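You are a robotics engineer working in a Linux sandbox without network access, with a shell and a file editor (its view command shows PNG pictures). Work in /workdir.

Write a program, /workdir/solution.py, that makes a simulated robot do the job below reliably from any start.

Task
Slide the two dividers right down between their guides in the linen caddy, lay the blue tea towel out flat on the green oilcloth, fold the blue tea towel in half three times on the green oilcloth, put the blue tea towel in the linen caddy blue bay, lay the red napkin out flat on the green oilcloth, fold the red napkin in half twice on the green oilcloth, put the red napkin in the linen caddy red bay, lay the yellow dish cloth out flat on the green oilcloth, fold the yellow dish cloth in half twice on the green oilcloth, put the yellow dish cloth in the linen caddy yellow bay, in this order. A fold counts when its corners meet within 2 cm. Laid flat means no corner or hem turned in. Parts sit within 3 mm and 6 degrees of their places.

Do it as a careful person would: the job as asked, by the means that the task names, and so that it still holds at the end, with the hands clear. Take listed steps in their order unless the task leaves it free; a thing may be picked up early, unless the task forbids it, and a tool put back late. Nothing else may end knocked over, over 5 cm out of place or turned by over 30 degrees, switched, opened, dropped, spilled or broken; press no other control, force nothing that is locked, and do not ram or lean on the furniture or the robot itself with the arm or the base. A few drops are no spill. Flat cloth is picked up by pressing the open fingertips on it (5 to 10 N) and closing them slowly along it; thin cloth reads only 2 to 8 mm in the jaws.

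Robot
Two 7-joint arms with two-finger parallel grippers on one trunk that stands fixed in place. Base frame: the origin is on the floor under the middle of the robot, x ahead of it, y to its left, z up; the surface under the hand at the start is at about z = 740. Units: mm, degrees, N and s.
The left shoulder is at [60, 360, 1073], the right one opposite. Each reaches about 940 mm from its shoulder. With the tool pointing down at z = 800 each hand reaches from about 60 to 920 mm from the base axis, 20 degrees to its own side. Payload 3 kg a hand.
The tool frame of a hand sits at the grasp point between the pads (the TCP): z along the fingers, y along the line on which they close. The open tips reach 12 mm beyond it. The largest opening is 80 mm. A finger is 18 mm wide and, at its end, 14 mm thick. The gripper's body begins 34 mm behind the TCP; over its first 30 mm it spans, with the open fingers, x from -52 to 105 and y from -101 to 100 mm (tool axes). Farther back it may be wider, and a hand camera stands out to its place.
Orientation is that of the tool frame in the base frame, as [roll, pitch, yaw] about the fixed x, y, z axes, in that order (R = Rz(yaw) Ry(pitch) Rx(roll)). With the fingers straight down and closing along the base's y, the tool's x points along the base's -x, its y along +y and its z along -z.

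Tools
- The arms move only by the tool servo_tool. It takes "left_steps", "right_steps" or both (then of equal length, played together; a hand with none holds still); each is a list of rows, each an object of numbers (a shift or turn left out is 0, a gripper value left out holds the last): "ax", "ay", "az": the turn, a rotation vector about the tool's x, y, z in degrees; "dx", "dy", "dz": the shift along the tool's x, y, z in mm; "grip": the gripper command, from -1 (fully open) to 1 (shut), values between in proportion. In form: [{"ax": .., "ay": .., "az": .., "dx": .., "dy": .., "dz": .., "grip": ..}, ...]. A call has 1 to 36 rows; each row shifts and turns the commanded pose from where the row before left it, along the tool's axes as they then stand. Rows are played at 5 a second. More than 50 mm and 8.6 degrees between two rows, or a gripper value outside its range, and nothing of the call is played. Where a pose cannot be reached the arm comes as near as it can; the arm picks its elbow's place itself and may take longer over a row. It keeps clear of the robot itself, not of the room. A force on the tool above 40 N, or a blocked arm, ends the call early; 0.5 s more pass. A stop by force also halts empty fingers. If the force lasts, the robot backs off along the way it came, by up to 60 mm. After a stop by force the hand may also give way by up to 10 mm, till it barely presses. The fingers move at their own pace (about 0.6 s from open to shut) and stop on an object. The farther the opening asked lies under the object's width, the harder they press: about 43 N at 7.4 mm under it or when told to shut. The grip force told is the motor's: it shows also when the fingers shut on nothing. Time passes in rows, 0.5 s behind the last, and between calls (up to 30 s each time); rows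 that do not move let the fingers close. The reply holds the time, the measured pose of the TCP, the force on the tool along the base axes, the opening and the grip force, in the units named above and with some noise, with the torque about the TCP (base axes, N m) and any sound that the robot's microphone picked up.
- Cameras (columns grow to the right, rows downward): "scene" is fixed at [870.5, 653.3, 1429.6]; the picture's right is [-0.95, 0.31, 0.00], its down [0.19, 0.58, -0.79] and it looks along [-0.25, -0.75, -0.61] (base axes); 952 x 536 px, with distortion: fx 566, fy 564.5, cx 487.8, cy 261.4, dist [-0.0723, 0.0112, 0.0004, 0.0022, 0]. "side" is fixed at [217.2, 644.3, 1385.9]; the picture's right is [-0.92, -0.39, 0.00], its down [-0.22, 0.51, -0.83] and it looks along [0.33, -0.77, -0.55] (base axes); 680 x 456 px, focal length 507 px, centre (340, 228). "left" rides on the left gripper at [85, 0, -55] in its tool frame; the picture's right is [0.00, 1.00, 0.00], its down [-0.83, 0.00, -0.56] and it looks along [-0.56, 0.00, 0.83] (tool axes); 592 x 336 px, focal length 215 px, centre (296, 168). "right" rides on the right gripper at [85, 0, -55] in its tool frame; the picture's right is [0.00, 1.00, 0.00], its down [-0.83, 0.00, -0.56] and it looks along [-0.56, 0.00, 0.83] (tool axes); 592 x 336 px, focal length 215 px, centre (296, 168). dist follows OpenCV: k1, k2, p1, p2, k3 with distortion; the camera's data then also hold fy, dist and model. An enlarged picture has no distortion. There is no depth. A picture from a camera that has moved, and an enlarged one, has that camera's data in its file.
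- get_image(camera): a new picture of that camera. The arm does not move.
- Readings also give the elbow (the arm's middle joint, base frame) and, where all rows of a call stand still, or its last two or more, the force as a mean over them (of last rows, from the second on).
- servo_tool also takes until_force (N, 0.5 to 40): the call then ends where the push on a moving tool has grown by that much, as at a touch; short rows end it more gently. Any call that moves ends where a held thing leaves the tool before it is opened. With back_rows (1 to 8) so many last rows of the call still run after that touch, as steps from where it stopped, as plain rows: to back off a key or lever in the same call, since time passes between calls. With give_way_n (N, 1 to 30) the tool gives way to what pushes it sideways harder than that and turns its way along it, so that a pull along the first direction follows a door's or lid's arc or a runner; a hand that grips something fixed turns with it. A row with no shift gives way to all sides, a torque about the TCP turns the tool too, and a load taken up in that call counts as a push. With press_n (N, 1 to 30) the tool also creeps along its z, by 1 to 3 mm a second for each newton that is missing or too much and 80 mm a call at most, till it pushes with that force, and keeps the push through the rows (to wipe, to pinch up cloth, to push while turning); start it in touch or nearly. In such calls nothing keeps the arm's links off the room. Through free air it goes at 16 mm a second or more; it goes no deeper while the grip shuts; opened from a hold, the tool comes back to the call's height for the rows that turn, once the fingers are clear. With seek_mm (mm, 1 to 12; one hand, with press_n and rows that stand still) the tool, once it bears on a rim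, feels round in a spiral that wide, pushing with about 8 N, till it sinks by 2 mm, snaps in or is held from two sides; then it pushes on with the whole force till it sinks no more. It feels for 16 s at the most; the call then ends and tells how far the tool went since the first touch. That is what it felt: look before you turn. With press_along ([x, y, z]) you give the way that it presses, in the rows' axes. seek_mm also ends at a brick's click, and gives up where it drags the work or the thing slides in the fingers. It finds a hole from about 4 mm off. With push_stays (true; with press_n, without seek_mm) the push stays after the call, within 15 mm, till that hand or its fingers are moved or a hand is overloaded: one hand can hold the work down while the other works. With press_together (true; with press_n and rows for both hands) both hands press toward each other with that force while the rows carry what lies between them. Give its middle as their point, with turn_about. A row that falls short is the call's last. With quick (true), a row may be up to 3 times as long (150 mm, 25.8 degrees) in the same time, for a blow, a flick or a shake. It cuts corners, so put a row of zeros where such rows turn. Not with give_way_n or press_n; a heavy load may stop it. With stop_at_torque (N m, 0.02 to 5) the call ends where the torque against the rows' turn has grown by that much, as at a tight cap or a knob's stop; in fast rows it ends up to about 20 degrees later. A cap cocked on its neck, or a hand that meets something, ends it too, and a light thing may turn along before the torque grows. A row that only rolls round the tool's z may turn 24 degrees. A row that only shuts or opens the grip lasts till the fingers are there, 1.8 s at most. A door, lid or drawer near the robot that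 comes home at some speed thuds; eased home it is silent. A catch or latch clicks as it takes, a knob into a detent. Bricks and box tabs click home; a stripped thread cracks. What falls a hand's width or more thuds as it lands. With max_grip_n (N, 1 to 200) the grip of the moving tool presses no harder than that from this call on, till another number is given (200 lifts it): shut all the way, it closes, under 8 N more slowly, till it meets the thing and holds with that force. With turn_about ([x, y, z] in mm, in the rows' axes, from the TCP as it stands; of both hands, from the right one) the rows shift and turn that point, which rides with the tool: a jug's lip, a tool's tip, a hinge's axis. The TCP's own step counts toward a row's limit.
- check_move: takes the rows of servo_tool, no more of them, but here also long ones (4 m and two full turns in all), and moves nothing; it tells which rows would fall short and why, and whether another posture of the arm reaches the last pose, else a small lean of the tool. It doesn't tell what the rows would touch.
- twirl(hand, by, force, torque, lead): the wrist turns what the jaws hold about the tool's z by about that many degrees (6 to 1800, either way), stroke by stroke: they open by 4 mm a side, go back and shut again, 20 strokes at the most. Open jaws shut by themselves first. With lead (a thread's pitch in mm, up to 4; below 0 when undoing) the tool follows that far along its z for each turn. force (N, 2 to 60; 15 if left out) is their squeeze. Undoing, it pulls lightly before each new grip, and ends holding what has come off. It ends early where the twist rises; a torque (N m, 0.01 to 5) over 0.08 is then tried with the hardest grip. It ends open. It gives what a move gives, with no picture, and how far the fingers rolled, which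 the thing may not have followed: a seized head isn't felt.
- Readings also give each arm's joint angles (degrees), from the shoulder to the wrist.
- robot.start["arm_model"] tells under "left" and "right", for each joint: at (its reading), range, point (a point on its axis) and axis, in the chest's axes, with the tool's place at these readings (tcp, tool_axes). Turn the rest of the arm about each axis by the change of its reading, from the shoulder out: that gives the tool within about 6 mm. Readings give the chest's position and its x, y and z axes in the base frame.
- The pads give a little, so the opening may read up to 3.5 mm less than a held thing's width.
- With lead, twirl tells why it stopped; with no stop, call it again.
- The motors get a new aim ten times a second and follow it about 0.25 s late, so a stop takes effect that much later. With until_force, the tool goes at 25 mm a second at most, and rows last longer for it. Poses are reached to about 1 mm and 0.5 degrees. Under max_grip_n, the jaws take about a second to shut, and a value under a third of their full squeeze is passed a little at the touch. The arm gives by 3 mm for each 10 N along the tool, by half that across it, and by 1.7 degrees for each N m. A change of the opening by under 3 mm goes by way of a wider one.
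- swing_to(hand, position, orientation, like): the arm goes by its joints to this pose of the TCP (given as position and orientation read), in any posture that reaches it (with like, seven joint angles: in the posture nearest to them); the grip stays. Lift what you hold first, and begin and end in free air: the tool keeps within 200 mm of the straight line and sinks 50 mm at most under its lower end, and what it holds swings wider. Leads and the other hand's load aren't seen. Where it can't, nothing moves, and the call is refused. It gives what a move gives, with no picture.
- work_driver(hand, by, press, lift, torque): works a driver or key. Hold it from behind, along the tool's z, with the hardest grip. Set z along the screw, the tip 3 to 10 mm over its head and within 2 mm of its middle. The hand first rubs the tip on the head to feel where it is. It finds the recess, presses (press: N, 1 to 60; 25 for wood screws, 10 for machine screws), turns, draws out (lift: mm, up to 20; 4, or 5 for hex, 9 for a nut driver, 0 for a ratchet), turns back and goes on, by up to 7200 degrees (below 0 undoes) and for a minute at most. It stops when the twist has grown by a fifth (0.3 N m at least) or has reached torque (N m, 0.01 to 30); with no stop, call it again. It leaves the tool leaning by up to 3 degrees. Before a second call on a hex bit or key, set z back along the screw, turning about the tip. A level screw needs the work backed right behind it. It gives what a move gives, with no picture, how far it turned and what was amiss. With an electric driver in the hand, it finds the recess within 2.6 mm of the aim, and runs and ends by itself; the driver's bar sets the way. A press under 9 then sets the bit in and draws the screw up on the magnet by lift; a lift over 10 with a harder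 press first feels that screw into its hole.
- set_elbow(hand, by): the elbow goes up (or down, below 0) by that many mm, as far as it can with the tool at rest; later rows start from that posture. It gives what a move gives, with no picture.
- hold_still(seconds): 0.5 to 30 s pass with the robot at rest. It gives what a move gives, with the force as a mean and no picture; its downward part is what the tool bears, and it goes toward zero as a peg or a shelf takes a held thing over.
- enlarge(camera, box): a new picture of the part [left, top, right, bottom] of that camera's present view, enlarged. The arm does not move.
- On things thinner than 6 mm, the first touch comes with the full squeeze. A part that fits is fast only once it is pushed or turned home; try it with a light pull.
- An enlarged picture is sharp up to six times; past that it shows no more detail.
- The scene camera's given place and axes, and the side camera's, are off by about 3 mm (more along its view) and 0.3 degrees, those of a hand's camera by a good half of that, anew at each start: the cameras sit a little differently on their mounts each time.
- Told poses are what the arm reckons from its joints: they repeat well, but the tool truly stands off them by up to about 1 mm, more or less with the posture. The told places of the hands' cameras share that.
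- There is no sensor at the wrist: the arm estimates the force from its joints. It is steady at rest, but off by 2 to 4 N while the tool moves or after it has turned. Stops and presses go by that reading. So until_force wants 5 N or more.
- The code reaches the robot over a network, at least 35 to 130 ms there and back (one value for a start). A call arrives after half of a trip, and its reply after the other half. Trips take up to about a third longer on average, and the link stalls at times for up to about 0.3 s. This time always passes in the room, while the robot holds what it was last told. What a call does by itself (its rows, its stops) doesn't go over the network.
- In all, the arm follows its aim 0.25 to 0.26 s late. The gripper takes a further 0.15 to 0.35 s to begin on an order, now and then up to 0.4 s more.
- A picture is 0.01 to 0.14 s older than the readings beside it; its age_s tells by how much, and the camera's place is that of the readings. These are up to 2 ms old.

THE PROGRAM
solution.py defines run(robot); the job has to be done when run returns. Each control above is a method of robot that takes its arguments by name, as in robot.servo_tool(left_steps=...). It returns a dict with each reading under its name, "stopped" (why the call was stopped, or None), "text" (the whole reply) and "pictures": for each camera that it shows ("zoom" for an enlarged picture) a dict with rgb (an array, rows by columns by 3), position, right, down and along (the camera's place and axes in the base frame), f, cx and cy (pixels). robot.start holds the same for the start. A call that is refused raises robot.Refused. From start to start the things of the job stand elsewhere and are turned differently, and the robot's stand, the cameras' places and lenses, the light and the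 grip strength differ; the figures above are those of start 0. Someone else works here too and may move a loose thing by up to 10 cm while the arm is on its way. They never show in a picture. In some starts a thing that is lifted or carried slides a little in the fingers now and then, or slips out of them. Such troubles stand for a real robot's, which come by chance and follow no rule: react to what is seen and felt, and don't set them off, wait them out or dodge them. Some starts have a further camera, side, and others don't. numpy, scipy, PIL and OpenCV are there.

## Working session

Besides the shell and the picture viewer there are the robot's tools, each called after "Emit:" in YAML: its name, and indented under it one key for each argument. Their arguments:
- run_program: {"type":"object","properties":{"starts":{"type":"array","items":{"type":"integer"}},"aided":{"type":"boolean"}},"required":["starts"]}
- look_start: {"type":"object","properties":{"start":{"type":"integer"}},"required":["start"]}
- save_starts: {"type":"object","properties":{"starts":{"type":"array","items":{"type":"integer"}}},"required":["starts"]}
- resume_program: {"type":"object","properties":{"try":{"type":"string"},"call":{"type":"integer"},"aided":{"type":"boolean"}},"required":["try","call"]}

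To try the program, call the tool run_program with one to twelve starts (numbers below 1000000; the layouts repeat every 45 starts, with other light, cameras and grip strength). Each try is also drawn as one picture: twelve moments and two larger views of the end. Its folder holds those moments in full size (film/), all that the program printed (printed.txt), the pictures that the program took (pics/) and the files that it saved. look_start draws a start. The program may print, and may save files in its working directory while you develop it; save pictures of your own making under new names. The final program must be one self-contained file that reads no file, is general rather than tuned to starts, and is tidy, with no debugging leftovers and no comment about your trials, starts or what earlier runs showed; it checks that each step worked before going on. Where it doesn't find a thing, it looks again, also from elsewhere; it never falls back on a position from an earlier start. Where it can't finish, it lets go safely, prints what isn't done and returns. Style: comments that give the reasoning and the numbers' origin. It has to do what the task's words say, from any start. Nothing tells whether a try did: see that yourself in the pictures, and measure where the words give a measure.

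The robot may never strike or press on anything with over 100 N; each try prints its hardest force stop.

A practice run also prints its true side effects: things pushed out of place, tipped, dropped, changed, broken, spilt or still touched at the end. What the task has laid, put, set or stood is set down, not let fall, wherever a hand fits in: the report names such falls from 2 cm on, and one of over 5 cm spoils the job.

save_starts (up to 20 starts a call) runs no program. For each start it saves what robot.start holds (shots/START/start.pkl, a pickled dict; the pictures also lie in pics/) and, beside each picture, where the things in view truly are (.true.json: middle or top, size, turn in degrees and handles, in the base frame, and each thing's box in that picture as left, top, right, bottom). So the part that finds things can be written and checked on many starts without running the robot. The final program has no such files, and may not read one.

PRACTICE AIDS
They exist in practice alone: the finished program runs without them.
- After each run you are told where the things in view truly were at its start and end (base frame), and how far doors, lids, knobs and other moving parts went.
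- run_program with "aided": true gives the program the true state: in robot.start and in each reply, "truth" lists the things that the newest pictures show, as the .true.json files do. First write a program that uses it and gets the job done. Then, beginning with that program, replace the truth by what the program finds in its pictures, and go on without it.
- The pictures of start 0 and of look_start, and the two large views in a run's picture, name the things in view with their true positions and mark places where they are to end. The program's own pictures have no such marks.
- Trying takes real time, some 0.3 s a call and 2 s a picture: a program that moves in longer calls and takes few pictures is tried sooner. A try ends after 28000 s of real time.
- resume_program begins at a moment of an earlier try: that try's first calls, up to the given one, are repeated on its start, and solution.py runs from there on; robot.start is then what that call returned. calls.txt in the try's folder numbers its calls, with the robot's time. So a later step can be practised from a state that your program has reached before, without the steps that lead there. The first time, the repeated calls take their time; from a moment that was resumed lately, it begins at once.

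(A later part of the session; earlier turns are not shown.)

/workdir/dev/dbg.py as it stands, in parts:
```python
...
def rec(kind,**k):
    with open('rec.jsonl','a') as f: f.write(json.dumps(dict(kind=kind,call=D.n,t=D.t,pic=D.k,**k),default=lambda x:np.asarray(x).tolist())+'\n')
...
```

```bash
cd /workdir; for s in 91 99 103 109 119; do echo "== $s"; grep -E "STOP|TROUBLE|REDO|GIVEUP|excess|fold |stow|DONE|Error" runs/074_start$s/log.txt | cut -c1-190 | head -32; done
```

```text
== 91
[40 t=47 r=42] DONE dividers
[339 t=568 r=1507] fold 1 [2, 11, 283, 285, 291, 293] 0.26
[339 t=568 r=1507] excess [ 3.6  2.2 -1.9  1.8] [3.2 2.5 6.  5.5]
[356 t=593 r=1561] fold 4 [1, 4, 4, 9, 12, 13] 0.5
[356 t=593 r=1561] excess [-1.5 22.  -0.2 -0.8] [10.6 16.3  5.3  3.9]
[420 t=691 r=1735] REDO the blue tea towel could not be taken by all its layers
[546 t=906 r=2262] STOP servo_tool row 3 (right hand): the force on the tool passed its limit at 40 N  [607, 119, 757] [19, 39, 5, 114, -6, 27, -38] [374, -150, 754] [26, 21, 3, 156, -20, 4,
[618 t=1033 r=2621] TROUBLE the cloth slipped out
[749 t=1254 r=3079] STOP servo_tool row 1 (left hand): the force on the tool passed its limit at 40 N  [354, 114, 755] [30, 21, 5, 155, -22, 5, -74] [548, -360, 1137] [8, 2, -8, 103, 0, 98, 
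== 99
[43 t=54 r=48] DONE dividers
[195 t=314 r=553] STOP servo_tool row 1 (right hand): the force on the tool passed its limit at 40 N  [324, 93, 754] [36, 21, 4, 156, -21, 3, -29] [323, -291, 756] [26, 16, -20, 165, -72, 4,
[236 t=399 r=732] STOP servo_tool row 9 (right hand): the arm was blocked (forearm on something outside) [598, 49, 1014] [17, 23, 13, 95, 2, 75, -48] [377, -237, 1016] [61, -33, -40, 151, -1
[236 t=399 r=732] REDO stopped in row 9 (right hand): the arm was blocked (forearm on something outside); the commanded pose is now the measured one
[244 t=408 r=742] STOP servo_tool row 9 (right hand): the arm was blocked (forearm on something outside) [598, 50, 1012] [17, 23, 13, 94, 1, 75, -48] [374, -234, 1015] [61, -33, -40, 151, -1
[244 t=408 r=742] REDO stopped in row 9 (right hand): the arm was blocked (forearm on something outside); the commanded pose is now the measured one
[255 t=425 r=764] STOP servo_tool row 1 (right hand): the force on the tool passed its limit at 40 N  [565, -93, 754] [22, 52, 22, 93, -28, 40, -122] [303, -94, 755] [50, 19, -1, 160, 8, 1, 
[258 t=433 r=795] STOP servo_tool row 6 (right hand): the arm was blocked (forearm on something outside) [505, -45, 962] [17, 23, 29, 105, -16, 65, -105] [264, -141, 962] [56, -40, -16, 173,
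[258 t=433 r=795] REDO stopped in row 6 (right hand): the arm was blocked (forearm on something outside); the commanded pose is now the measured one
[260 t=436 r=809] STOP servo_tool row 2 (right hand): the arm was blocked (forearm on something outside) [505, -45, 962] [18, 23, 29, 105, -16, 65, -105] [263, -153, 979] [50, -43, -11, 172,
[262 t=439 r=819] STOP servo_tool row 2 (right hand): the arm was blocked [505, -46, 962] [18, 23, 29, 105, -16, 65, -105] [263, -166, 1000] [46, -47, -7, 170, 4, 56, 16]
[308 t=518 r=1074] STOP servo_tool row 6 (right hand): the arm was blocked (forearm on something outside) [335, 18, 1189] [24, -24, 23, 124, 9, 78, -27] [337, -215, 1191] [48, -45, -13, 139,
[308 t=518 r=1074] TROUBLE stopped in row 6 (right hand): the arm was blocked (forearm on something outside); the commanded pose is now the measured one
[310 t=520 r=1081] STOP servo_tool row 2 (right hand): the arm was blocked (forearm on something outside) [337, 19, 1188] [24, -24, 23, 124, 9, 78, -27] [338, -220, 1198] [48, -45, -13, 138,
[312 t=523 r=1088] STOP servo_tool row 2 (right hand): the arm was blocked (forearm on something outside) [337, 18, 1188] [24, -24, 23, 124, 9, 78, -27] [338, -224, 1206] [44, -45, -10, 137,
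[369 t=614 r=1359] STOP servo_tool row 2 (left hand): the held thing left the tool [350, 21, 758] [38, 25, 8, 144, -18, 12, -27] [349, -222, 755] [33, 17, -12, 161, -41, 8, -28]
[468 t=774 r=1666] STOP servo_tool row 5 (right hand): the force on the tool passed its limit at 40 N  [560, -93, 754] [29, 50, 15, 94, -19, 38, -126] [297, -93, 756] [45, 19, 1, 160, -10, 1
[469 t=775 r=1669] STOP servo_tool row 2 (right hand): the force on the tool passed its limit at 40 N  [560, -93, 754] [29, 50, 15, 94, -19, 38, -126] [297, -93, 755] [46, 19, 0, 160, -10, 1
[482 t=806 r=1748] fold 1 [13, 17, 275, 288, 291, 304] 0.27
[482 t=806 r=1748] excess [7.3 5.5 9.6 0.7] [ 3.5  7.  11.4  4.1]
[499 t=832 r=1809] fold 4 [4, 14, 18, 20, 21, 25] 0.49
[499 t=832 r=1809] excess [-7.3 28.6  1.5  1.7] [ 7.6 19.9  6.5  8. ]
[499 t=832 r=1809] REDO a fold of the blue tea towel came out uneven
[500 t=833 r=1809] GIVEUP the blue tea towel could not be folded neatly
== 103
[52 t=65 r=60] DONE dividers
[340 t=542 r=1127] TROUBLE the pinch missed
[353 t=563 r=1204] STOP servo_tool row 4 (left hand): the held thing left the tool [639, 151, 810] [18, 34, 2, 112, -1, 33, -20] [494, -112, 809] [35, 21, -5, 137, 5, 22, 11]
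[353 t=563 r=1204] TROUBLE stopped in row 4 (left hand): the held thing left the tool; the commanded pose is now the measured one
[474 t=765 r=1725] GIVEUP the blue tea towel could not be laid flat
== 109
[17 t=18 r=15] STOP servo_tool row 7 (right hand): the held thing left the tool [496, 282, 1137] [5, -6, 3, 113, 4, 96, 8] [706, -174, 858] [0, 38, 18, 98, -16, 46, -72]
[97 t=121 r=115] DONE dividers
[159 t=223 r=337] STOP servo_tool row 5 (right hand): the force on the tool passed its limit at 40 N  [352, 64, 754] [37, 23, 5, 150, -15, 7, -35] [353, -263, 756] [-10, 17, 20, 159, -70, 18
[218 t=322 r=553] fold 1 [8, 9, 285, 293, 294, 302] 0.27
[218 t=322 r=553] excess [10.5 -1.3  7.6  0.7] [0.8 4.3 3.1 4.4]
[234 t=346 r=623] fold 4 [4, 8, 25, 28, 28, 30] 0.51
[234 t=346 r=623] excess [10.8 18.6 -3.4 -1.4] [ 4.2 19.6  4.1  6. ]
[235 t=349 r=626] STOP servo_tool row 6 (right hand): the arm was blocked (forearm on something outside) [527, 97, 1106] [22, 10, 4, 99, 9, 92, 25] [429, -351, 1006] [54, -28, -44, 148, -34,
[235 t=349 r=626] REDO stopped in row 6 (right hand): the arm was blocked (forearm on something outside); the commanded pose is now the measured one
[298 t=456 r=961] STOP servo_tool row 4 (right hand): the arm was blocked (forearm on something outside) [425, 81, 1165] [28, -15, 7, 120, 5, 80, -36] [427, -277, 1167] [61, -35, -34, 130, -
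[298 t=456 r=961] TROUBLE stopped in row 4 (right hand): the arm was blocked (forearm on something outside); the commanded pose is now the measured one
[300 t=459 r=972] STOP servo_tool row 2 (right hand): the arm was blocked (forearm on something outside) [426, 81, 1165] [28, -15, 7, 120, 5, 80, -36] [425, -282, 1170] [61, -35, -34, 130, -
[302 t=460 r=976] STOP servo_tool row 2 (right hand): the arm was blocked [426, 81, 1165] [28, -15, 7, 120, 5, 80, -36] [425, -284, 1177] [60, -35, -33, 129, -26, 94, -35]
[335 t=519 r=1164] STOP servo_tool row 4 (right hand): the arm was blocked (forearm on something outside) [422, 55, 1136] [28, -15, 11, 125, 4, 70, -9] [425, -255, 1135] [63, -36, -33, 136, 
[335 t=519 r=1164] TROUBLE stopped in row 4 (right hand): the arm was blocked (forearm on something outside); the commanded pose is now the measured one
[337 t=522 r=1176] STOP servo_tool row 2 (right hand): the arm was blocked (forearm on something outside) [425, 55, 1134] [27, -15, 11, 125, 4, 70, -9] [424, -258, 1141] [58, -35, -30, 136, 
[339 t=525 r=1185] STOP servo_tool row 3 (right hand): the arm was blocked [425, 56, 1135] [27, -15, 11, 125, 4, 70, -9] [424, -280, 1177] [53, -36, -26, 132, -25, 88, -23]
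[368 t=579 r=1329] STOP servo_tool row 7 (right hand): the arm was blocked (forearm on something outside) [296, 95, 1027] [28, -21, 12, 146, 19, 74, -57] [296, -294, 1027] [46, -40, -26, 156
[368 t=579 r=1329] TROUBLE stopped in row 7 (right hand): the arm was blocked (forearm on something outside); the commanded pose is now the measured one
[370 t=582 r=1338] STOP servo_tool row 2 (right hand): the arm was blocked (forearm on something outside) [296, 95, 1027] [29, -21, 12, 146, 19, 74, -57] [295, -299, 1034] [43, -40, -22, 156
[372 t=584 r=1342] STOP servo_tool row 2 (right hand): the arm was blocked [296, 96, 1027] [29, -21, 12, 146, 19, 74, -57] [296, -315, 1062] [41, -43, -22, 154, -16, 93, -61]
[406 t=643 r=1479] STOP servo_tool row 2 (left hand): the force on the tool passed its limit at 40 N  [364, 126, 754] [28, 21, 4, 155, -23, 4, 24] [574, 5, 754] [34, 43, 2, 107, -3, 30, -111
[475 t=772 r=1692] STOP servo_tool row 10 (right hand): the arm was blocked (forearm on something outside) [609, 40, 1006] [17, 26, 14, 92, 0, 74, -56] [366, -226, 1006] [59, -33, -37, 153, 
[475 t=772 r=1692] REDO stopped in row 10 (right hand): the arm was blocked (forearm on something outside); the commanded pose is now the measured one
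[486 t=786 r=1705] STOP servo_tool row 1 (right hand): the force on the tool passed its limit at 40 N  [569, -96, 754] [23, 53, 22, 91, -27, 41, -123] [311, -91, 755] [57, 20, -4, 157, 24, 3
[489 t=797 r=1732] STOP servo_tool row 6 (right hand): the arm was blocked (forearm on something outside) [518, -53, 963] [18, 25, 28, 102, -17, 64, -108] [274, -132, 960] [64, -38, -25, 171
[489 t=797 r=1732] REDO stopped in row 6 (right hand): the arm was blocked (forearm on something outside); the commanded pose is now the measured one
[491 t=801 r=1741] STOP servo_tool row 2 (right hand): the arm was blocked (forearm on something outside) [518, -53, 963] [18, 25, 28, 102, -17, 64, -108] [271, -139, 968] [60, -40, -20, 171
[493 t=804 r=1748] STOP servo_tool row 2 (right hand): the arm was blocked (forearm on something outside) [518, -54, 964] [18, 25, 28, 102, -17, 64, -108] [271, -146, 978] [54, -41, -14, 171
[542 t=890 r=1923] STOP servo_tool row 2 (right hand): the force on the tool passed its limit at 40 N  [375, 2, 758] [36, 28, 10, 138, -17, 15, -41] [329, -221, 755] [32, 18, 8, 164, 52, -3,
[564 t=930 r=1994] STOP servo_tool row 1 (right hand): the force on the tool passed its limit at 40 N  [605, -187, 754] [33, 70, 21, 58, -24, 56, -118] [272, -230, 757] [55, 14, -18, 166, 37
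[569 t=938 r=2014] STOP servo_tool row 6 (right hand): the arm was blocked (forearm on something outside) [338, 72, 1028] [21, -17, 20, 141, 16, 68, -58] [339, -270, 1028] [54, -37, -31, 153
== 119
[39 t=48 r=42] DONE dividers
[108 t=166 r=273] STOP servo_tool row 7 (right hand): the force on the tool passed its limit at 40 N  [598, -157, 754] [24, 66, 29, 70, -34, 52, -127] [348, -133, 754] [31, 20, 2, 158, -22, 
[175 t=295 r=550] STOP servo_tool row 1 (left hand): the held thing left the tool [615, 115, 760] [18, 39, 5, 113, -7, 28, -18] [550, -366, 1137] [12, 3, -12, 102, 0, 98, -1]
[175 t=295 r=550] TROUBLE stopped in row 1 (left hand): the held thing left the tool; the commanded pose is now the measured one
[220 t=377 r=755] fold 1 [4, 4, 288, 290, 292, 294] 0.26
[220 t=377 r=755] excess [ 7.1 -0.3  2.2  0.7] [1.1 2.8 5.2 6.3]
[236 t=402 r=839] fold 4 [1, 5, 36, 37, 41, 42] 0.56
[236 t=402 r=839] excess [34.8 23.5 -4.9 -3.4] [ 8.3 29.7  3.7  3.1]
[236 t=402 r=839] REDO a fold of the blue tea towel came out uneven
[408 t=710 r=1600] STOP servo_tool row 11 (right hand): the arm was blocked (forearm on something outside) [424, 65, 963] [15, 2, 24, 131, 1, 60, -83] [291, -160, 963] [48, -32, -14, 166, 7,
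[408 t=710 r=1600] REDO stopped in row 11 (right hand): the arm was blocked (forearm on something outside); the commanded pose is now the measured one
[410 t=713 r=1607] STOP servo_tool row 2 (right hand): the arm was blocked (forearm on something outside) [424, 65, 962] [15, 2, 24, 131, 1, 60, -83] [291, -163, 964] [43, -32, -9, 166, 10, 
[412 t=716 r=1613] STOP servo_tool row 2 (right hand): the arm was blocked (forearm on something outside) [424, 64, 962] [15, 2, 24, 131, 1, 60, -83] [290, -174, 980] [38, -35, -6, 166, 11, 
[500 t=873 r=1969] STOP servo_tool row 5 (right hand): the force on the tool passed its limit at 40 N  [409, 90, 755] [28, 25, 7, 145, -15, 11, -45] [388, -248, 756] [21, 18, -6, 157, -42, 1
[571 t=998 r=2174] fold 1 [2, 25, 288, 290, 291, 293] 0.26
[571 t=998 r=2174] excess [ 6.3  0.2  5.4 -0.4] [4.2 2.8 6.  4.7]
[588 t=1023 r=2251] fold 4 [11, 22, 25, 26, 46, 47] 0.56
[588 t=1023 r=2251] excess [19.3 17.4  7.9  2.2] [21.4 14.4  5.7  4.8]
[653 t=1121 r=2457] REDO the blue tea towel could not be taken by all its layers
```

```bash
cd /workdir; cat dev/an71.py | head -30; python3 dev/an71.py 074 b4 slid,shut,laid,after 2>&1 | cut -c1-250 | head -40
```

```text
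import json,sys,glob,numpy as np
np.set_printoptions(precision=0,suppress=True,linewidth=220)
# page turns: x of the corners relative to the table edge at each stage (flap corners first)
for d in sorted(glob.glob(f'runs/{sys.argv[1]}_start*')):
    for l in open(d+'/rec.jsonl'):
        r=json.loads(l); o=r.get('opt',{})
        if r['kind']!='fold' or r['layers']==1 or 'turned' not in o or f"{r['name'][0]}{r['layers']}" not in sys.argv[2]: continue
        e=o['edge']; S={k:np.array(o[k]) for k in ('slid','shut','laid','turned')}; S['after']=np.array(r['after'])
        s=S['slid']; o['hold']=np.atleast_2d(o['hold']); hy=o['hold'][:,1].mean()
        idx=sorted(range(4),key=lambda i:(s[i,0]>e+60,s[i,1]>hy and len(o['hold'])==2,S['shut'][i,2] if s[i,0]<e+60 else s[i,2]))
        f=lambda k:' '.join(f'({S[k][i,0]-e:.0f},{S[k][i,1]-hy:.0f},{S[k][i,2]-740:.0f})' for i in idx)
        print(d[5:].replace('_start',':'),r['name'][0],r['layers'],'g',o['gaps'],'ov',o.get('over'),'sh',o.get('short'),'reach',np.array(o.get('reach',0)),'L',np.array(r['l1']),'e',r['errs'][1],r['errs'][-1])
        for k in sys.argv[3].split(','): print('    ',k[:4],f(k))
074:108 b 4 g [4.3] ov 18 sh 40 reach [  2. 302.] L [113. 153. 106. 147.] e 2 11
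     slid (-10,38,1) (-8,37,3) (280,34,1) (280,35,7)
     shut (-12,36,22) (-6,36,25) (274,36,1) (276,37,6)
     laid (238,41,45) (246,40,42) (274,36,1) (274,37,7)
     afte (274,47,19) (276,45,17) (274,36,1) (274,37,2)
074:109 b 4 g [4.3] ov 18 sh 40 reach [-13. 302.] L [114. 166. 100. 146.] e 8 30
     slid (-22,13,-4) (-14,18,1) (270,45,1) (278,44,10)
     shut (-3,13,27) (-4,16,30) (265,47,1) (273,46,10)
     laid (246,16,45) (247,19,46) (265,47,1) (273,46,10)
     afte (274,17,21) (276,20,18) (266,46,1) (274,45,10)
074:117 b 4 g [4.2] ov 18 sh 40 reach [ -0. 298.] L [106. 160. 110. 149.] e 5 9
     slid (-10,37,0) (-12,37,6) (281,40,8) (281,40,10)
     shut (-13,36,19) (-8,37,26) (272,42,8) (272,43,10)
     laid (232,42,44) (242,44,46) (272,42,8) (271,43,10)
     afte (268,50,27) (275,49,19) (274,43,3) (273,44,4)
074:119 b 4 g [4.3] ov 20 sh 40 reach [  3. 298.] L [138. 170.  99. 144.] e 5 42
     slid (-15,6,1) (-11,5,3) (276,48,1) (274,44,12)
     shut (-2,4,27) (-3,2,29) (267,51,1) (265,47,11)
     laid (240,7,46) (241,6,47) (265,52,1) (263,47,13)
     afte (268,11,18) (268,10,17) (265,52,1) (263,47,12)
074:119 b 4 g [5.0] ov 18 sh 40 reach [ -1. 300.] L [123. 164. 111. 149.] e 22 47
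     slid (-10,35,6) (-7,37,7) (284,22,6) (278,-2,12)
     shut (-1,37,20) (-1,39,26) (278,24,6) (273,-0,12)
     laid (238,40,36) (239,42,43) (277,25,4) (272,-1,12)
     afte (262,45,30) (273,46,27) (278,25,1) (277,-0,8)
074:90 b 4 g [4.0] ov 18 sh 40 reach [  0. 298.] L [102. 150. 101. 147.] e 3 21
     slid (-10,26,1) (-6,25,3) (283,34,1) (286,34,3)
     shut (-6,25,26) (-3,26,26) (274,39,1) (277,39,2)
     laid (238,31,40) (240,30,36) (272,40,1) (276,40,2)
     afte (258,32,31) (257,30,26) (273,41,1) (276,40,3)
074:91 b 4 g [4.2] ov 18 sh 40 reach [ -0. 294.] L [102. 169. 103. 146.] e 4 13
     slid (-16,28,-3) (-19,28,0) (275,41,1) (263,33,23)
     shut (-12,25,26) (-7,28,33) (269,43,1) (259,36,22)
     laid (233,31,47) (240,33,51) (265,44,1) (259,39,19)
     afte (266,40,22) (275,37,21) (265,44,1) (264,43,12)
074:93 b 4 g [3.5] ov 18 sh 40 reach [  0. 298.] L [156. 175.  94. 162.] e 7 59
     slid (-20,1,-6) (-24,-0,1) (270,54,1) (262,53,4)
     shut (-4,-8,31) (-6,-12,38) (258,57,1) (252,56,3)
     laid (244,-6,50) (246,-9,55) (264,56,1) (258,55,3)
     afte (278,5,11) (284,3,11) (264,56,1) (258,55,3)
```

```bash
cd /workdir; python3 dev/an72.py 074 b 2>&1 | cut -c1-250 | head -30; grep -h '"miss"' runs/074_start*/rec.jsonl | python3 -c "
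import sys,json
for l in sys.stdin:
    r=json.loads(l); o=r['opt']; print(r['name'],o.get('gaps'),o.get('over'),[[round(x) for x in c] for c in o['slid']],round(o['edge']),[round(x) for x in o['hold'][0]])"; cat src/20_arms.py
```

```text
074:108 b g [4.9] 4.6 ov 21 in 52 rd -42 astr 0 spread 11 24 4 86 60 41
      shut (4,47,1) (2,48,2) (4,51,32) (6,50,38)
      after (-28,66,1) (-51,43,3) (-37,78,14) (-33,80,18)
074:117 b g [5.9] 5.2 ov 21 in 52 rd -75 astr 0 spread 9 15 15 17 19 16
      shut (-3,35,25) (-3,33,28) (-11,35,38) (2,27,53)
      after (-54,67,6) (-53,66,7) (-43,76,7) (-55,65,15)
074:119 b MISS [4.6] 21
074:119 b MISS [3.0] 21
074:119 b MISS [3.0] 23
074:90 b g [6.0] 5.6 ov 19 in 52 rd -60 astr 0 spread 21 20 15 38 36 17
      shut (-14,42,9) (-11,50,16) (-9,35,42) (-9,35,46)
      after (-48,67,1) (-48,72,2) (-33,65,21) (-32,68,26)
074:91 b MISS [1.9] 21
074:91 b MISS [3.1] 21
074:91 b MISS [2.9] 25
074:93 b g [6.4] 6.2 ov 19 in 52 rd -82 astr 0 spread 25 23 22 20 20 28
      shut (-8,30,22) (6,34,26) (14,31,28) (-4,36,30)
      after (-51,68,1) (-27,71,16) (-24,68,19) (-52,70,7)
074:94 b g [6.4] 5.8 ov 19 in 52 rd -58 astr 1430 spread 16 19 15 35 33 10
      shut (-20,43,14) (-20,42,17) (-8,47,38) (-5,42,48)
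      after (-59,69,1) (-60,71,5) (-50,72,19) (-53,65,25)
074:95 b g [5.0] 4.8 ov 21 in 52 rd -75 astr 0 spread 10 13 10 12 12 13
      shut (-4,36,17) (-4,33,21) (-8,42,39) (-8,32,43)
      after (-60,66,1) (-54,63,7) (-56,76,11) (-56,66,11)
074:97 b g [6.1] 5.7 ov 19 in 52 rd -73 astr 0 spread 18 19 18 29 24 35
      shut (-10,42,19) (-6,37,26) (7,49,41) (6,36,44)
      after (-65,68,1) (-62,63,3) (-33,81,27) (-37,70,24)
blue [4.6] 21 [[317, 21, 741], [340, 17, 748], [285, 18, 753], [280, 3, 756]] 309 [288, -19]
blue [3.0] 21 [[332, 20, 741], [353, 19, 745], [292, 17, 749], [290, 8, 753]] 309 [288, -16]
blue [3.0] 23 [[330, 20, 741], [351, 19, 745], [285, 16, 739], [286, 9, 746]] 309 [286, -17]
blue [1.9] 21 [[338, 26, 741], [337, 27, 745], [320, 30, 749], [294, 8, 740]] 308 [287, -8]
blue [3.1] 21 [[318, 21, 741], [317, 21, 745], [293, 23, 742], [286, 3, 738]] 308 [287, -3]
blue [2.9] 25 [[320, 21, 741], [318, 21, 744], [288, 23, 739], [286, 9, 737]] 308 [283, -2]
# ---------------------------------------------------------------------------------------------
# The arms: what they can reach, what they would touch, and how they are moved
# ---------------------------------------------------------------------------------------------

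SHOULDER = {"left": vec(60, 360, 1073), "right": vec(60, -360, 1073)}
# From robot.start["arm_model"]: the wrist's centre lies 207 mm behind the TCP and 88 mm off the
# tool's axis, and the elbow's range holds it between 201 and 719 mm from the shoulder.
WRIST_BACK, WRIST_OFF, FOLDED, STRETCHED = 207.0, 88.0, 220.0, 712.0
CAMERA_SEAT = vec(85, 0, -55)

# The hand as balls (x, y, z, radius in the tool frame) round the given outline of its body.
HAND_BALLS = np.array([[0, -68, -68, 38], [0, -24, -68, 38], [0, 24, -68, 38], [0, 68, -68, 38],
                       [82, 0, -60, 28], [45, 0, -85, 28], [-25, 0, -65, 31], [0, 0, -130, 56],
                       [-45, 40, -135, 42], [0, 0, -200, 58],
                       [0, 0, -255, 55], [0, 28, -12, 24], [0, -28, -12, 24]], float)
# The rim of the hand's underside, which begins 34 mm behind the TCP.
HAND_RIM = np.array([[x, y, -34] for x in (-32, 0, 32) for y in (-101, -50, 50, 101)]
                    + [[105, 22, -34], [105, -22, -34], [68, 0, -34], [-52, 0, -34]], float)


def outward(hand, spot):
    return unit((spot[:2] - SHOULDER[hand][:2]))


def wrist_of(hand, stance):
    """Where the wrist's centre comes when it is swung toward the shoulder, as the arm holds it."""
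    axis = stance.axes[:, 2]
    back = stance.spot - WRIST_BACK * axis
    home = SHOULDER[hand] - back
    return back + WRIST_OFF * unit(home - (home @ axis) * axis)


def span_of(hand, stance):
    return dist(wrist_of(hand, stance), SHOULDER[hand])


def roll_of(hand, stance):
    """The last joint's angle, roughly: 0 with the camera on the shoulder's side of the hand."""
    return SIDE[hand] * (stance.yaw - heading(outward(hand, stance.spot - WRIST_BACK * stance.axes[:, 2])))


def reaches(hand, stance, spare=0.0):
    """The last joint turns from -209 to 119 degrees; a swung elbow uses up some of that."""
    return FOLDED < span_of(hand, stance) < STRETCHED - spare and -170.0 < roll_of(hand, stance) < 100.0


def eased_reach(hand, stance, most=30.0):
    """The same place with the fingers leaning outward or inward as far as the arm needs it;
    a degree of lean moves the wrist by 3.6 mm."""
    lean = 0.0
    for _ in range(4):
        span = span_of(hand, Stance(stance.spot, stance.yaw, stance.lean + lean * outward(hand, stance.spot)))
        lean = np.clip(lean + (span - np.clip(span, FOLDED + 25, STRETCHED - 12)) / 3.2, -most, most)
    return Stance(stance.spot, stance.yaw, stance.lean + lean * outward(hand, stance.spot))


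def balls_of(hand, stance):
    """Hand, wrist and forearm as balls in the base frame."""
    wrist = wrist_of(hand, stance)
    inward = unit(SHOULDER[hand] - wrist)
    across = at(unit(-left_of(inward)), 0)
    forearm = unit(inward + 0.45 * UP)
    centres = [wrist, wrist + 75 * across, wrist - 30 * across, wrist + 100 * forearm + 55 * across,
               wrist + 100 * forearm, wrist + 200 * forearm]
    return np.vstack([stance.carry(HAND_BALLS[:, :3]), centres]), np.r_[HAND_BALLS[:, 3], 60, 52, 55, 45, 50, 62]


def room_between(stances):
    """The gap between the two arms."""
    (a, ra), (b, rb) = (balls_of(hand, stances[hand]) for hand in HANDS)
    return float((np.linalg.norm(a[:, None] - b[None], axis=2) - ra[:, None] - rb[None]).min())


class Arms:
    """Turns stances in the base frame into the rows of servo_tool and keeps the newest readings."""

    ROW = 0.2                               # seconds that a row lasts

    def __init__(self, robot):
        self.robot = robot
        self.state = robot.start

    def call(self, tool, **arguments):
        try:
            reply = getattr(self.robot, tool)(**arguments)
        except self.robot.Refused as refusal:
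            raise Trouble(f"{tool} was refused: {refusal}") from refusal
        if "left_position" in reply:
            self.state = reply
        dbg_call(self, tool, reply)                                                         #DBG
        return reply

    def stance(self, hand):
        spot = vec(*self.state[hand + "_position"])
        axes = Rotation.from_euler("xyz", self.state[hand + "_orientation"], degrees=True).as_matrix()
        return Stance.of(spot, axes, heading(outward(hand, spot)) + SIDE[hand] * self.state[hand + "_joint angles"][6])

    def stances(self, hands=HANDS):
        return {hand: self.stance(hand) for hand in hands}

    def gap(self, hand):
        return self.state[hand + "_finger_gap"]

    def loaded(self, hand):
        """The jaws squeeze, and something keeps them apart."""
        return self.state[hand + "_grasp_force"] > 5 and self.gap(hand) > 0.9

    def force(self, hand):                                                                  #DBG
        return vec(*self.state[hand + "_ft_force"])                                         #DBG

    def play(self, tracks, gaps=None, **options):
        """Plays one stance a row for each hand; `gaps` holds one opening, or one for each row,
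        for all hands or by hand. Returns why the call was stopped, or None."""
        count = len(next(iter(tracks.values())))
        gaps = gaps if isinstance(gaps, dict) else dict.fromkeys(tracks, gaps)
        last = self.stances(tracks)
        for first in range(0, count, 36):
            steps, quick = {}, False
            for hand, track in tracks.items():
                rows = steps[hand + "_steps"] = []
                for index in range(first, min(count, first + 36)):
                    back = last[hand].axes.T
                    shift = back @ (track[index].spot - last[hand].spot)
                    turn = Rotation.from_matrix(back @ track[index].axes).as_rotvec(degrees=True)
                    quick |= bool(np.linalg.norm(shift) > 49.5 or np.linalg.norm(turn) > 8.5)
                    rows.append(dict(zip(("dx", "dy", "dz", "ax", "ay", "az"), map(float, np.r_[shift, turn]))))
                    if gaps[hand] is not None:
                        rows[-1]["grip"] = float(1.0 - np.broadcast_to(gaps[hand], count)[index] / 40.0)
                    last[hand] = track[index]
            reply = self.call("servo_tool", **steps, **options, **({"quick": True} if quick else {}))
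            if reply["stopped"]:
                return reply["stopped"]
        return None

    def follow(self, tracks, gaps=None, **options):
        """As play, but refuses a way that brings the arms together, and minds a stop."""
        now = self.stances()
        room = min(room_between(now) - 2.0, 2.0)
        for stances in zip(*tracks.values()):
            if room_between({**now, **dict(zip(tracks, stances))}) < room:
                raise Trouble("the arms would meet")
        stopped = self.play(tracks, gaps, **options)
        if stopped:
            raise Trouble(stopped)
        if any(dist(self.stance(hand).spot, track[-1].spot) > 15 for hand, track in tracks.items()):
            say('SHORT', {h: (t[-1].spot, t[-1].yaw, t[-1].lean, self.stance(h).spot, self.state[h + '_joint angles']) for h, t in tracks.items()})   #DBG
            raise Trouble("an arm fell short")

    def route(self, legs):
        """Straight lines from the present stances; a leg is ({hand: stance}, speed)."""
        last = self.stances({hand for goal, _ in legs for hand in goal})
        tracks = {hand: [] for hand in last}
        for goal, speed in legs:
            goal = {**last, **goal}
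            seconds = max(max(dist(goal[hand].spot, last[hand].spot) / speed,
                              last[hand].angle_to(goal[hand]) / 75.0) for hand in last)
            count = max(1, math.ceil(seconds / self.ROW))
            for hand in last:
                tracks[hand] += [last[hand].blend(goal[hand], (row + 1) / count) for row in range(count)]
            last = goal
        return tracks

    def move(self, *goals, speed=500.0, gap=None):
        self.follow(self.route([(goal, speed) for goal in goals]), gap)

    def trace(self, curve, seconds, gaps=None):
        """Follows curve(0..1), which gives {hand: stance}, starting and ending gently."""
        now = self.stances()
        for count in range(max(2, round(seconds / self.ROW)), 60):
            stations = [curve(eased((row + 1) / count)) for row in range(count)]
            if all(dist(a[hand].spot, b[hand].spot) < 120 and a[hand].angle_to(b[hand]) < 17
                   for a, b in zip([now] + stations, stations) for hand in b):
                break
        self.follow({hand: [station[hand] for station in stations] for hand in stations[0]}, gaps)

    def glide(self, goal, seconds):
        """A straight, gentle move, for hands that carry something."""
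        start = self.stances(goal)
        self.trace(lambda share: {hand: start[hand].blend(goal[hand], share) for hand in goal}, seconds)

    def feel(self, hand, goal, force, speed=25.0):
        """Goes slowly toward a stance till something bears on the hand; returns how far it fell short."""
        self.play(self.route([({hand: goal}, speed)]), until_force=force)
        return dist(self.stance(hand).spot, goal.spot)

    def grip(self, hands, gaps, **options):
        """Works the jaws, one row for each opening, with the hands standing still."""
        return self.play({hand: [self.stance(hand)] * len(gaps) for hand in hands}, gaps, **options)

    def raise_elbow(self, hand):
        """Turns of the hand swing the elbow aside bit by bit, toward the wall or the other arm.
        With the third and fifth joints at zero it stands on top again."""
        joints = list(self.state[hand + "_joint angles"])
        if abs(joints[2]) > 14:
            stance = self.stance(hand)
            joints[0], joints[2], joints[4] = -SIDE[hand] * heading(outward(hand, stance.spot)), 0.0, 0.0
            self.call("swing_to", hand=hand, position=list(map(float, stance.spot)), like=joints,
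                      orientation=self.state[hand + "_orientation"])
            say('elbow', hand, self.state[hand + '_joint angles'])                           #DBG
```

```bash
cd /workdir; cat > dev/an75.py <<'E'
import json,sys,glob,numpy as np
rows=[]
for d in sorted(glob.glob(f'runs/{sys.argv[1]}_start*')):
    for l in open(d+'/rec.jsonl'):
        r=json.loads(l); o=r.get('opt',{})
        if r['kind']!='fold' or r['layers']==1 or 'turned' not in o: continue
        e=o['edge']; s=np.array(o['slid']); a=np.array(r['after']); sh=np.array(o['shut']); la=np.array(o['laid'])
        idx=sorted(range(4),key=lambda i:(s[i,0]>e+60,sh[i,2] if s[i,0]<e+60 else s[i,2])); base=a[idx[2:],:2].mean(0); f=lambda v:'(%3.0f,%3.0f)'%tuple(v[:2])
        rows.append((r['name'][0],f"{d[14:]:>4} {r['name'][0]} ov{o['over']} as{o['aside']} sh{o['short']} lag {s[idx[2:],1].mean()-s[idx[:2],1].mean():3.0f} reachy {o['reach'][1]:3.0f} over {e-s[idx[:2],0].mean():3.0f} laid {f(la[idx[0],:2]-base)}{f(la[idx[1],:2]-base)} end {f(a[idx[0],:2]-base)}{f(a[idx[1],:2]-base)} z{a[idx[0],2]-740:3.0f} base {f(a[idx[3]]-a[idx[2]])} e{r['errs'][-1]:3d} L{np.round(r['l1']).astype(int).tolist()}"))
for _,t in sorted(rows,key=lambda r:r[0]): print(t)
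E
python3 dev/an75.py 074; python3 dev/an72.py 074 ry | grep -v '^   ' | cut -c1-120; head -5 runs/074_start119/calls.txt | cut -c1-200; ls shots | head -3
```

```text
 108 b ov18 as3 sh40 lag  -3 reachy 302 over   9 laid (-35,  4)(-27,  4) end (  1, 10)(  2,  8) z 19 base (  0,  1) e 11 L[113, 153, 106, 147]
 109 b ov18 as3 sh40 lag  29 reachy 302 over  18 laid (-24,-30)(-23,-26) end (  4,-28)(  6,-26) z 21 base (  8, -1) e 30 L[114, 166, 100, 146]
 117 b ov18 as6 sh40 lag   3 reachy 298 over  11 laid (-42, -2)(-32,  0) end ( -6,  6)(  2,  6) z 27 base ( -1,  1) e  9 L[106, 160, 110, 149]
 119 b ov20 as3 sh40 lag  40 reachy 298 over  13 laid (-24,-42)(-23,-44) end (  4,-38)(  4,-40) z 18 base ( -2, -5) e 42 L[138, 170, 99, 144]
 119 b ov18 as3 sh40 lag -26 reachy 300 over   8 laid (-40, 28)(-38, 30) end (-16, 32)( -4, 34) z 30 base ( -1,-25) e 47 L[123, 164, 111, 149]
  90 b ov18 as6 sh40 lag   8 reachy 298 over   8 laid (-36,-10)(-34,-10) end (-16, -8)(-18,-10) z 31 base (  3, -1) e 21 L[102, 150, 101, 147]
  91 b ov18 as6 sh40 lag   9 reachy 294 over  18 laid (-32,-12)(-24,-10) end (  2, -4)( 10, -6) z 22 base ( -1, -1) e 13 L[102, 169, 103, 146]
  93 b ov18 as3 sh40 lag  53 reachy 298 over  22 laid (-18,-62)(-16,-64) end ( 16,-50)( 24,-52) z 11 base ( -7, -1) e 59 L[156, 175, 94, 162]
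  93 b ov18 as3 sh40 lag  26 reachy 298 over  16 laid (-28,-26)(-28,-24) end ( -2,-24)(  0,-24) z 21 base (  3,  1) e 25 L[115, 166, 100, 150]
  94 b ov20 as6 sh40 lag   7 reachy 299 over  14 laid (-42, -4)(-34, -0) end (-14, -4)( -8, -4) z 41 base (  1,  1) e 16 L[105, 151, 117, 152]
  95 b ov20 as3 sh40 lag   3 reachy 302 over  13 laid (-38, -2)(-33, -1) end ( -6,  4)(  2,  3) z 24 base ( -6,  0) e 10 L[108, 162, 120, 151]
  97 b ov18 as6 sh40 lag  10 reachy 301 over  12 laid (-34, -8)(-30, -8) end (-10,-12)(  4,-16) z 43 base ( -7,  1) e 18 L[103, 158, 108, 150]
  99 b ov18 as3 sh40 lag   1 reachy 303 over  11 laid (-35, -6)(-27, -4) end (-14, -6)( 11, -4) z 31 base (-14, 11) e 25 L[96, 176, 105, 149]
 108 r ov18 as6 sh44 lag  -2 reachy 294 over  11 laid (-24,  2)(-20, -6) end (-10,  8)( -4,  4) z 15 base (  1, -5) e 16 L[150, 146, 149, 151]
 117 r ov20 as3 sh44 lag   3 reachy 293 over  12 laid (-34, -4)(-28, -8) end ( -8, -2)( -2, -2) z  5 base ( -3,  1) e  9 L[146, 145, 146, 146]
  90 r ov18 as3 sh44 lag   1 reachy 294 over  12 laid (-36, -2)(-28,  0) end (-16, -6)(  6,  4) z 19 base ( -7, -3) e 23 L[145, 146, 146, 144]
  93 r ov20 as3 sh44 lag  -2 reachy 296 over  16 laid (-43,  2)(-36,  2) end ( -6,  8)( -2,  6) z 12 base (  4, -1) e 12 L[151, 149, 145, 149]
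  94 r ov18 as3 sh44 lag   2 reachy 292 over  16 laid (-39, -3)(-33, -8) end ( -6, -1)(  4, -4) z  9 base (  2, -2) e 10 L[149, 147, 149, 144]
  95 r ov20 as3 sh44 lag   4 reachy 294 over  14 laid (-50, -4)(-41,  2) end (-13,  4)( -3,  4) z 15 base (  0,  1) e 14 L[149, 145, 150, 147]
  95 r ov18 as6 sh44 lag   5 reachy 296 over  13 laid (-33,-16)(-15,-16) end (  4, -4)( 16, -2) z 21 base (  2,  1) e 17 L[147, 159, 153, 129]
  97 r ov20 as6 sh44 lag   2 reachy 294 over  12 laid (-42, -2)(-34, -4) end (-14,  2)(-10, -2) z  8 base (  1, -1) e 15 L[147, 149, 148, 146]
 108 y ov20 as6 sh44 lag  -0 reachy 258 over  17 laid (-36,  5)(-34,  1) end (-16, 12)( -4,  7) z  6 base (  1,  0) e 21 L[137, 135, 128, 128]
 108 y ov18 as6 sh44 lag   9 reachy 260 over  13 laid (-42,-11)(-26,-10) end (-10, -2)( -2, -4) z  8 base (  1,  2) e 11 L[130, 132, 132, 132]
 117 y ov18 as3 sh44 lag  -2 reachy 255 over   9 laid (-44, -0)(-34,  0) end (-16,  6)(-10,  6) z  9 base (  1, -1) e 18 L[131, 130, 127, 128]
 117 y ov20 as3 sh44 lag  -1 reachy 258 over  14 laid (-38, -2)(-28, -2) end ( -6,  3)( -2,  1) z  6 base (  3,  0) e  8 L[131, 130, 130, 130]
  90 y ov20 as3 sh44 lag   0 reachy 258 over   9 laid (-34, -2)(-22,-12) end (-18,  4)( -6, -6) z 14 base ( -1,  1) e 19 L[129, 130, 128, 128]
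  93 y ov18 as3 sh44 lag   4 reachy 255 over   8 laid (-40,-18)(-41,-14) end (-13,-14)( -5,-10) z 17 base (  0, -2) e 20 L[127, 132, 127, 131]
  94 y ov18 as6 sh44 lag  18 reachy 257 over  12 laid (-36,-18)(-34,-20) end (-10,-12)( -2,-14) z 12 base (  3,  3) e 17 L[133, 127, 132, 132]
  94 y ov18 as3 sh44 lag   4 reachy 259 over  12 laid (-36, -6)(-22, -9) end ( -6,  0)( -0, -4) z 10 base ( -1,  0) e  7 L[129, 125, 131, 126]
  95 y ov18 as6 sh44 lag  -4 reachy 255 over  14 laid (-34,  4)(-22,  6) end (-10, 10)(  4,  8) z  7 base ( -1, -1) e 15 L[138, 132, 128, 129]
  95 y ov18 as6 sh44 lag   3 reachy 257 over  12 laid (-30, -2)(-26, -7) end (-12,  4)( -2,  1) z  8 base ( -1,  0) e 13 L[132, 130, 132, 127]
  97 y ov20 as6 sh44 lag   1 reachy 256 over  13 laid (-42,  0)(-34,  2) end (-16,  8)( -6,  6) z 11 base ( -3, -1) e 19 L[134, 132, 128, 128]
  97 y ov18 as3 sh44 lag   1 reachy 257 over   7 laid (-56,  3)(-54,  0) end (-20,  6)(-16, -1) z 18 base (  1,  0) e 21 L[131, 131, 129, 129]
074:108 r g [3.0] 3.0 ov 19 in 48 rd -59 astr 0 spread 16 16 10 25 25 10
074:108 y g [5.1] 4.1 ov 19 in 46 rd -68 astr 0 spread 21 21 16 23 25 17
074:108 y g [4.6] 4.3 ov 21 in 46 rd -66 astr 0 spread 11 12 15 15 17 12
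074:117 r g [3.1] 3.1 ov 19 in 48 rd -66 astr 0 spread 9 8 11 15 13 10
074:117 y g [4.9] 4.2 ov 21 in 46 rd -68 astr 0 spread 18 20 21 33 32 14
074:117 y g [5.6] 4.2 ov 21 in 46 rd -71 astr 0 spread 8 9 14 29 34 13
074:90 r g [3.2] 3.2 ov 21 in 48 rd -72 astr 0 spread 23 21 18 18 20 22
074:90 y g [4.4] 4.0 ov 21 in 46 rd -62 astr 0 spread 19 19 21 28 27 15
074:93 r g [3.2] 3.0 ov 19 in 48 rd -72 astr 0 spread 12 13 15 17 20 8
074:93 y g [5.6] 4.5 ov 21 in 46 rd -69 astr 0 spread 20 13 14 25 20 10
074:94 r g [3.5] 3.5 ov 19 in 48 rd -60 astr 0 spread 10 11 12 18 17 11
074:94 y g [4.9] 4.3 ov 19 in 46 rd -68 astr 0 spread 17 17 17 17 21 23
074:95 r g [3.4] 3.4 ov 19 in 48 rd -63 astr 0 spread 14 15 19 20 21 13
074:95 y g [4.3] 4.3 ov 19 in 46 rd -72 astr 0 spread 15 16 14 24 24 12
074:95 y g [4.8] 4.1 ov 19 in 46 rd -66 astr 0 spread 13 14 13 16 18 11
074:95 r g [3.6] 3.4 ov 21 in 48 rd -72 astr 0 spread 17 13 21 21 18 26
074:97 r g [4.0] 3.1 ov 21 in 48 rd -65 astr 0 spread 15 18 15 19 26 14
074:97 y g [5.2] 4.2 ov 21 in 46 rd -77 astr 0 spread 19 21 17 19 21 15
1 1.2 s servo_tool
2 1.3 s enlarge
3 1.5 s enlarge
4 3.4 s servo_tool
5 5.5 s servo_tool
0
1
10
```

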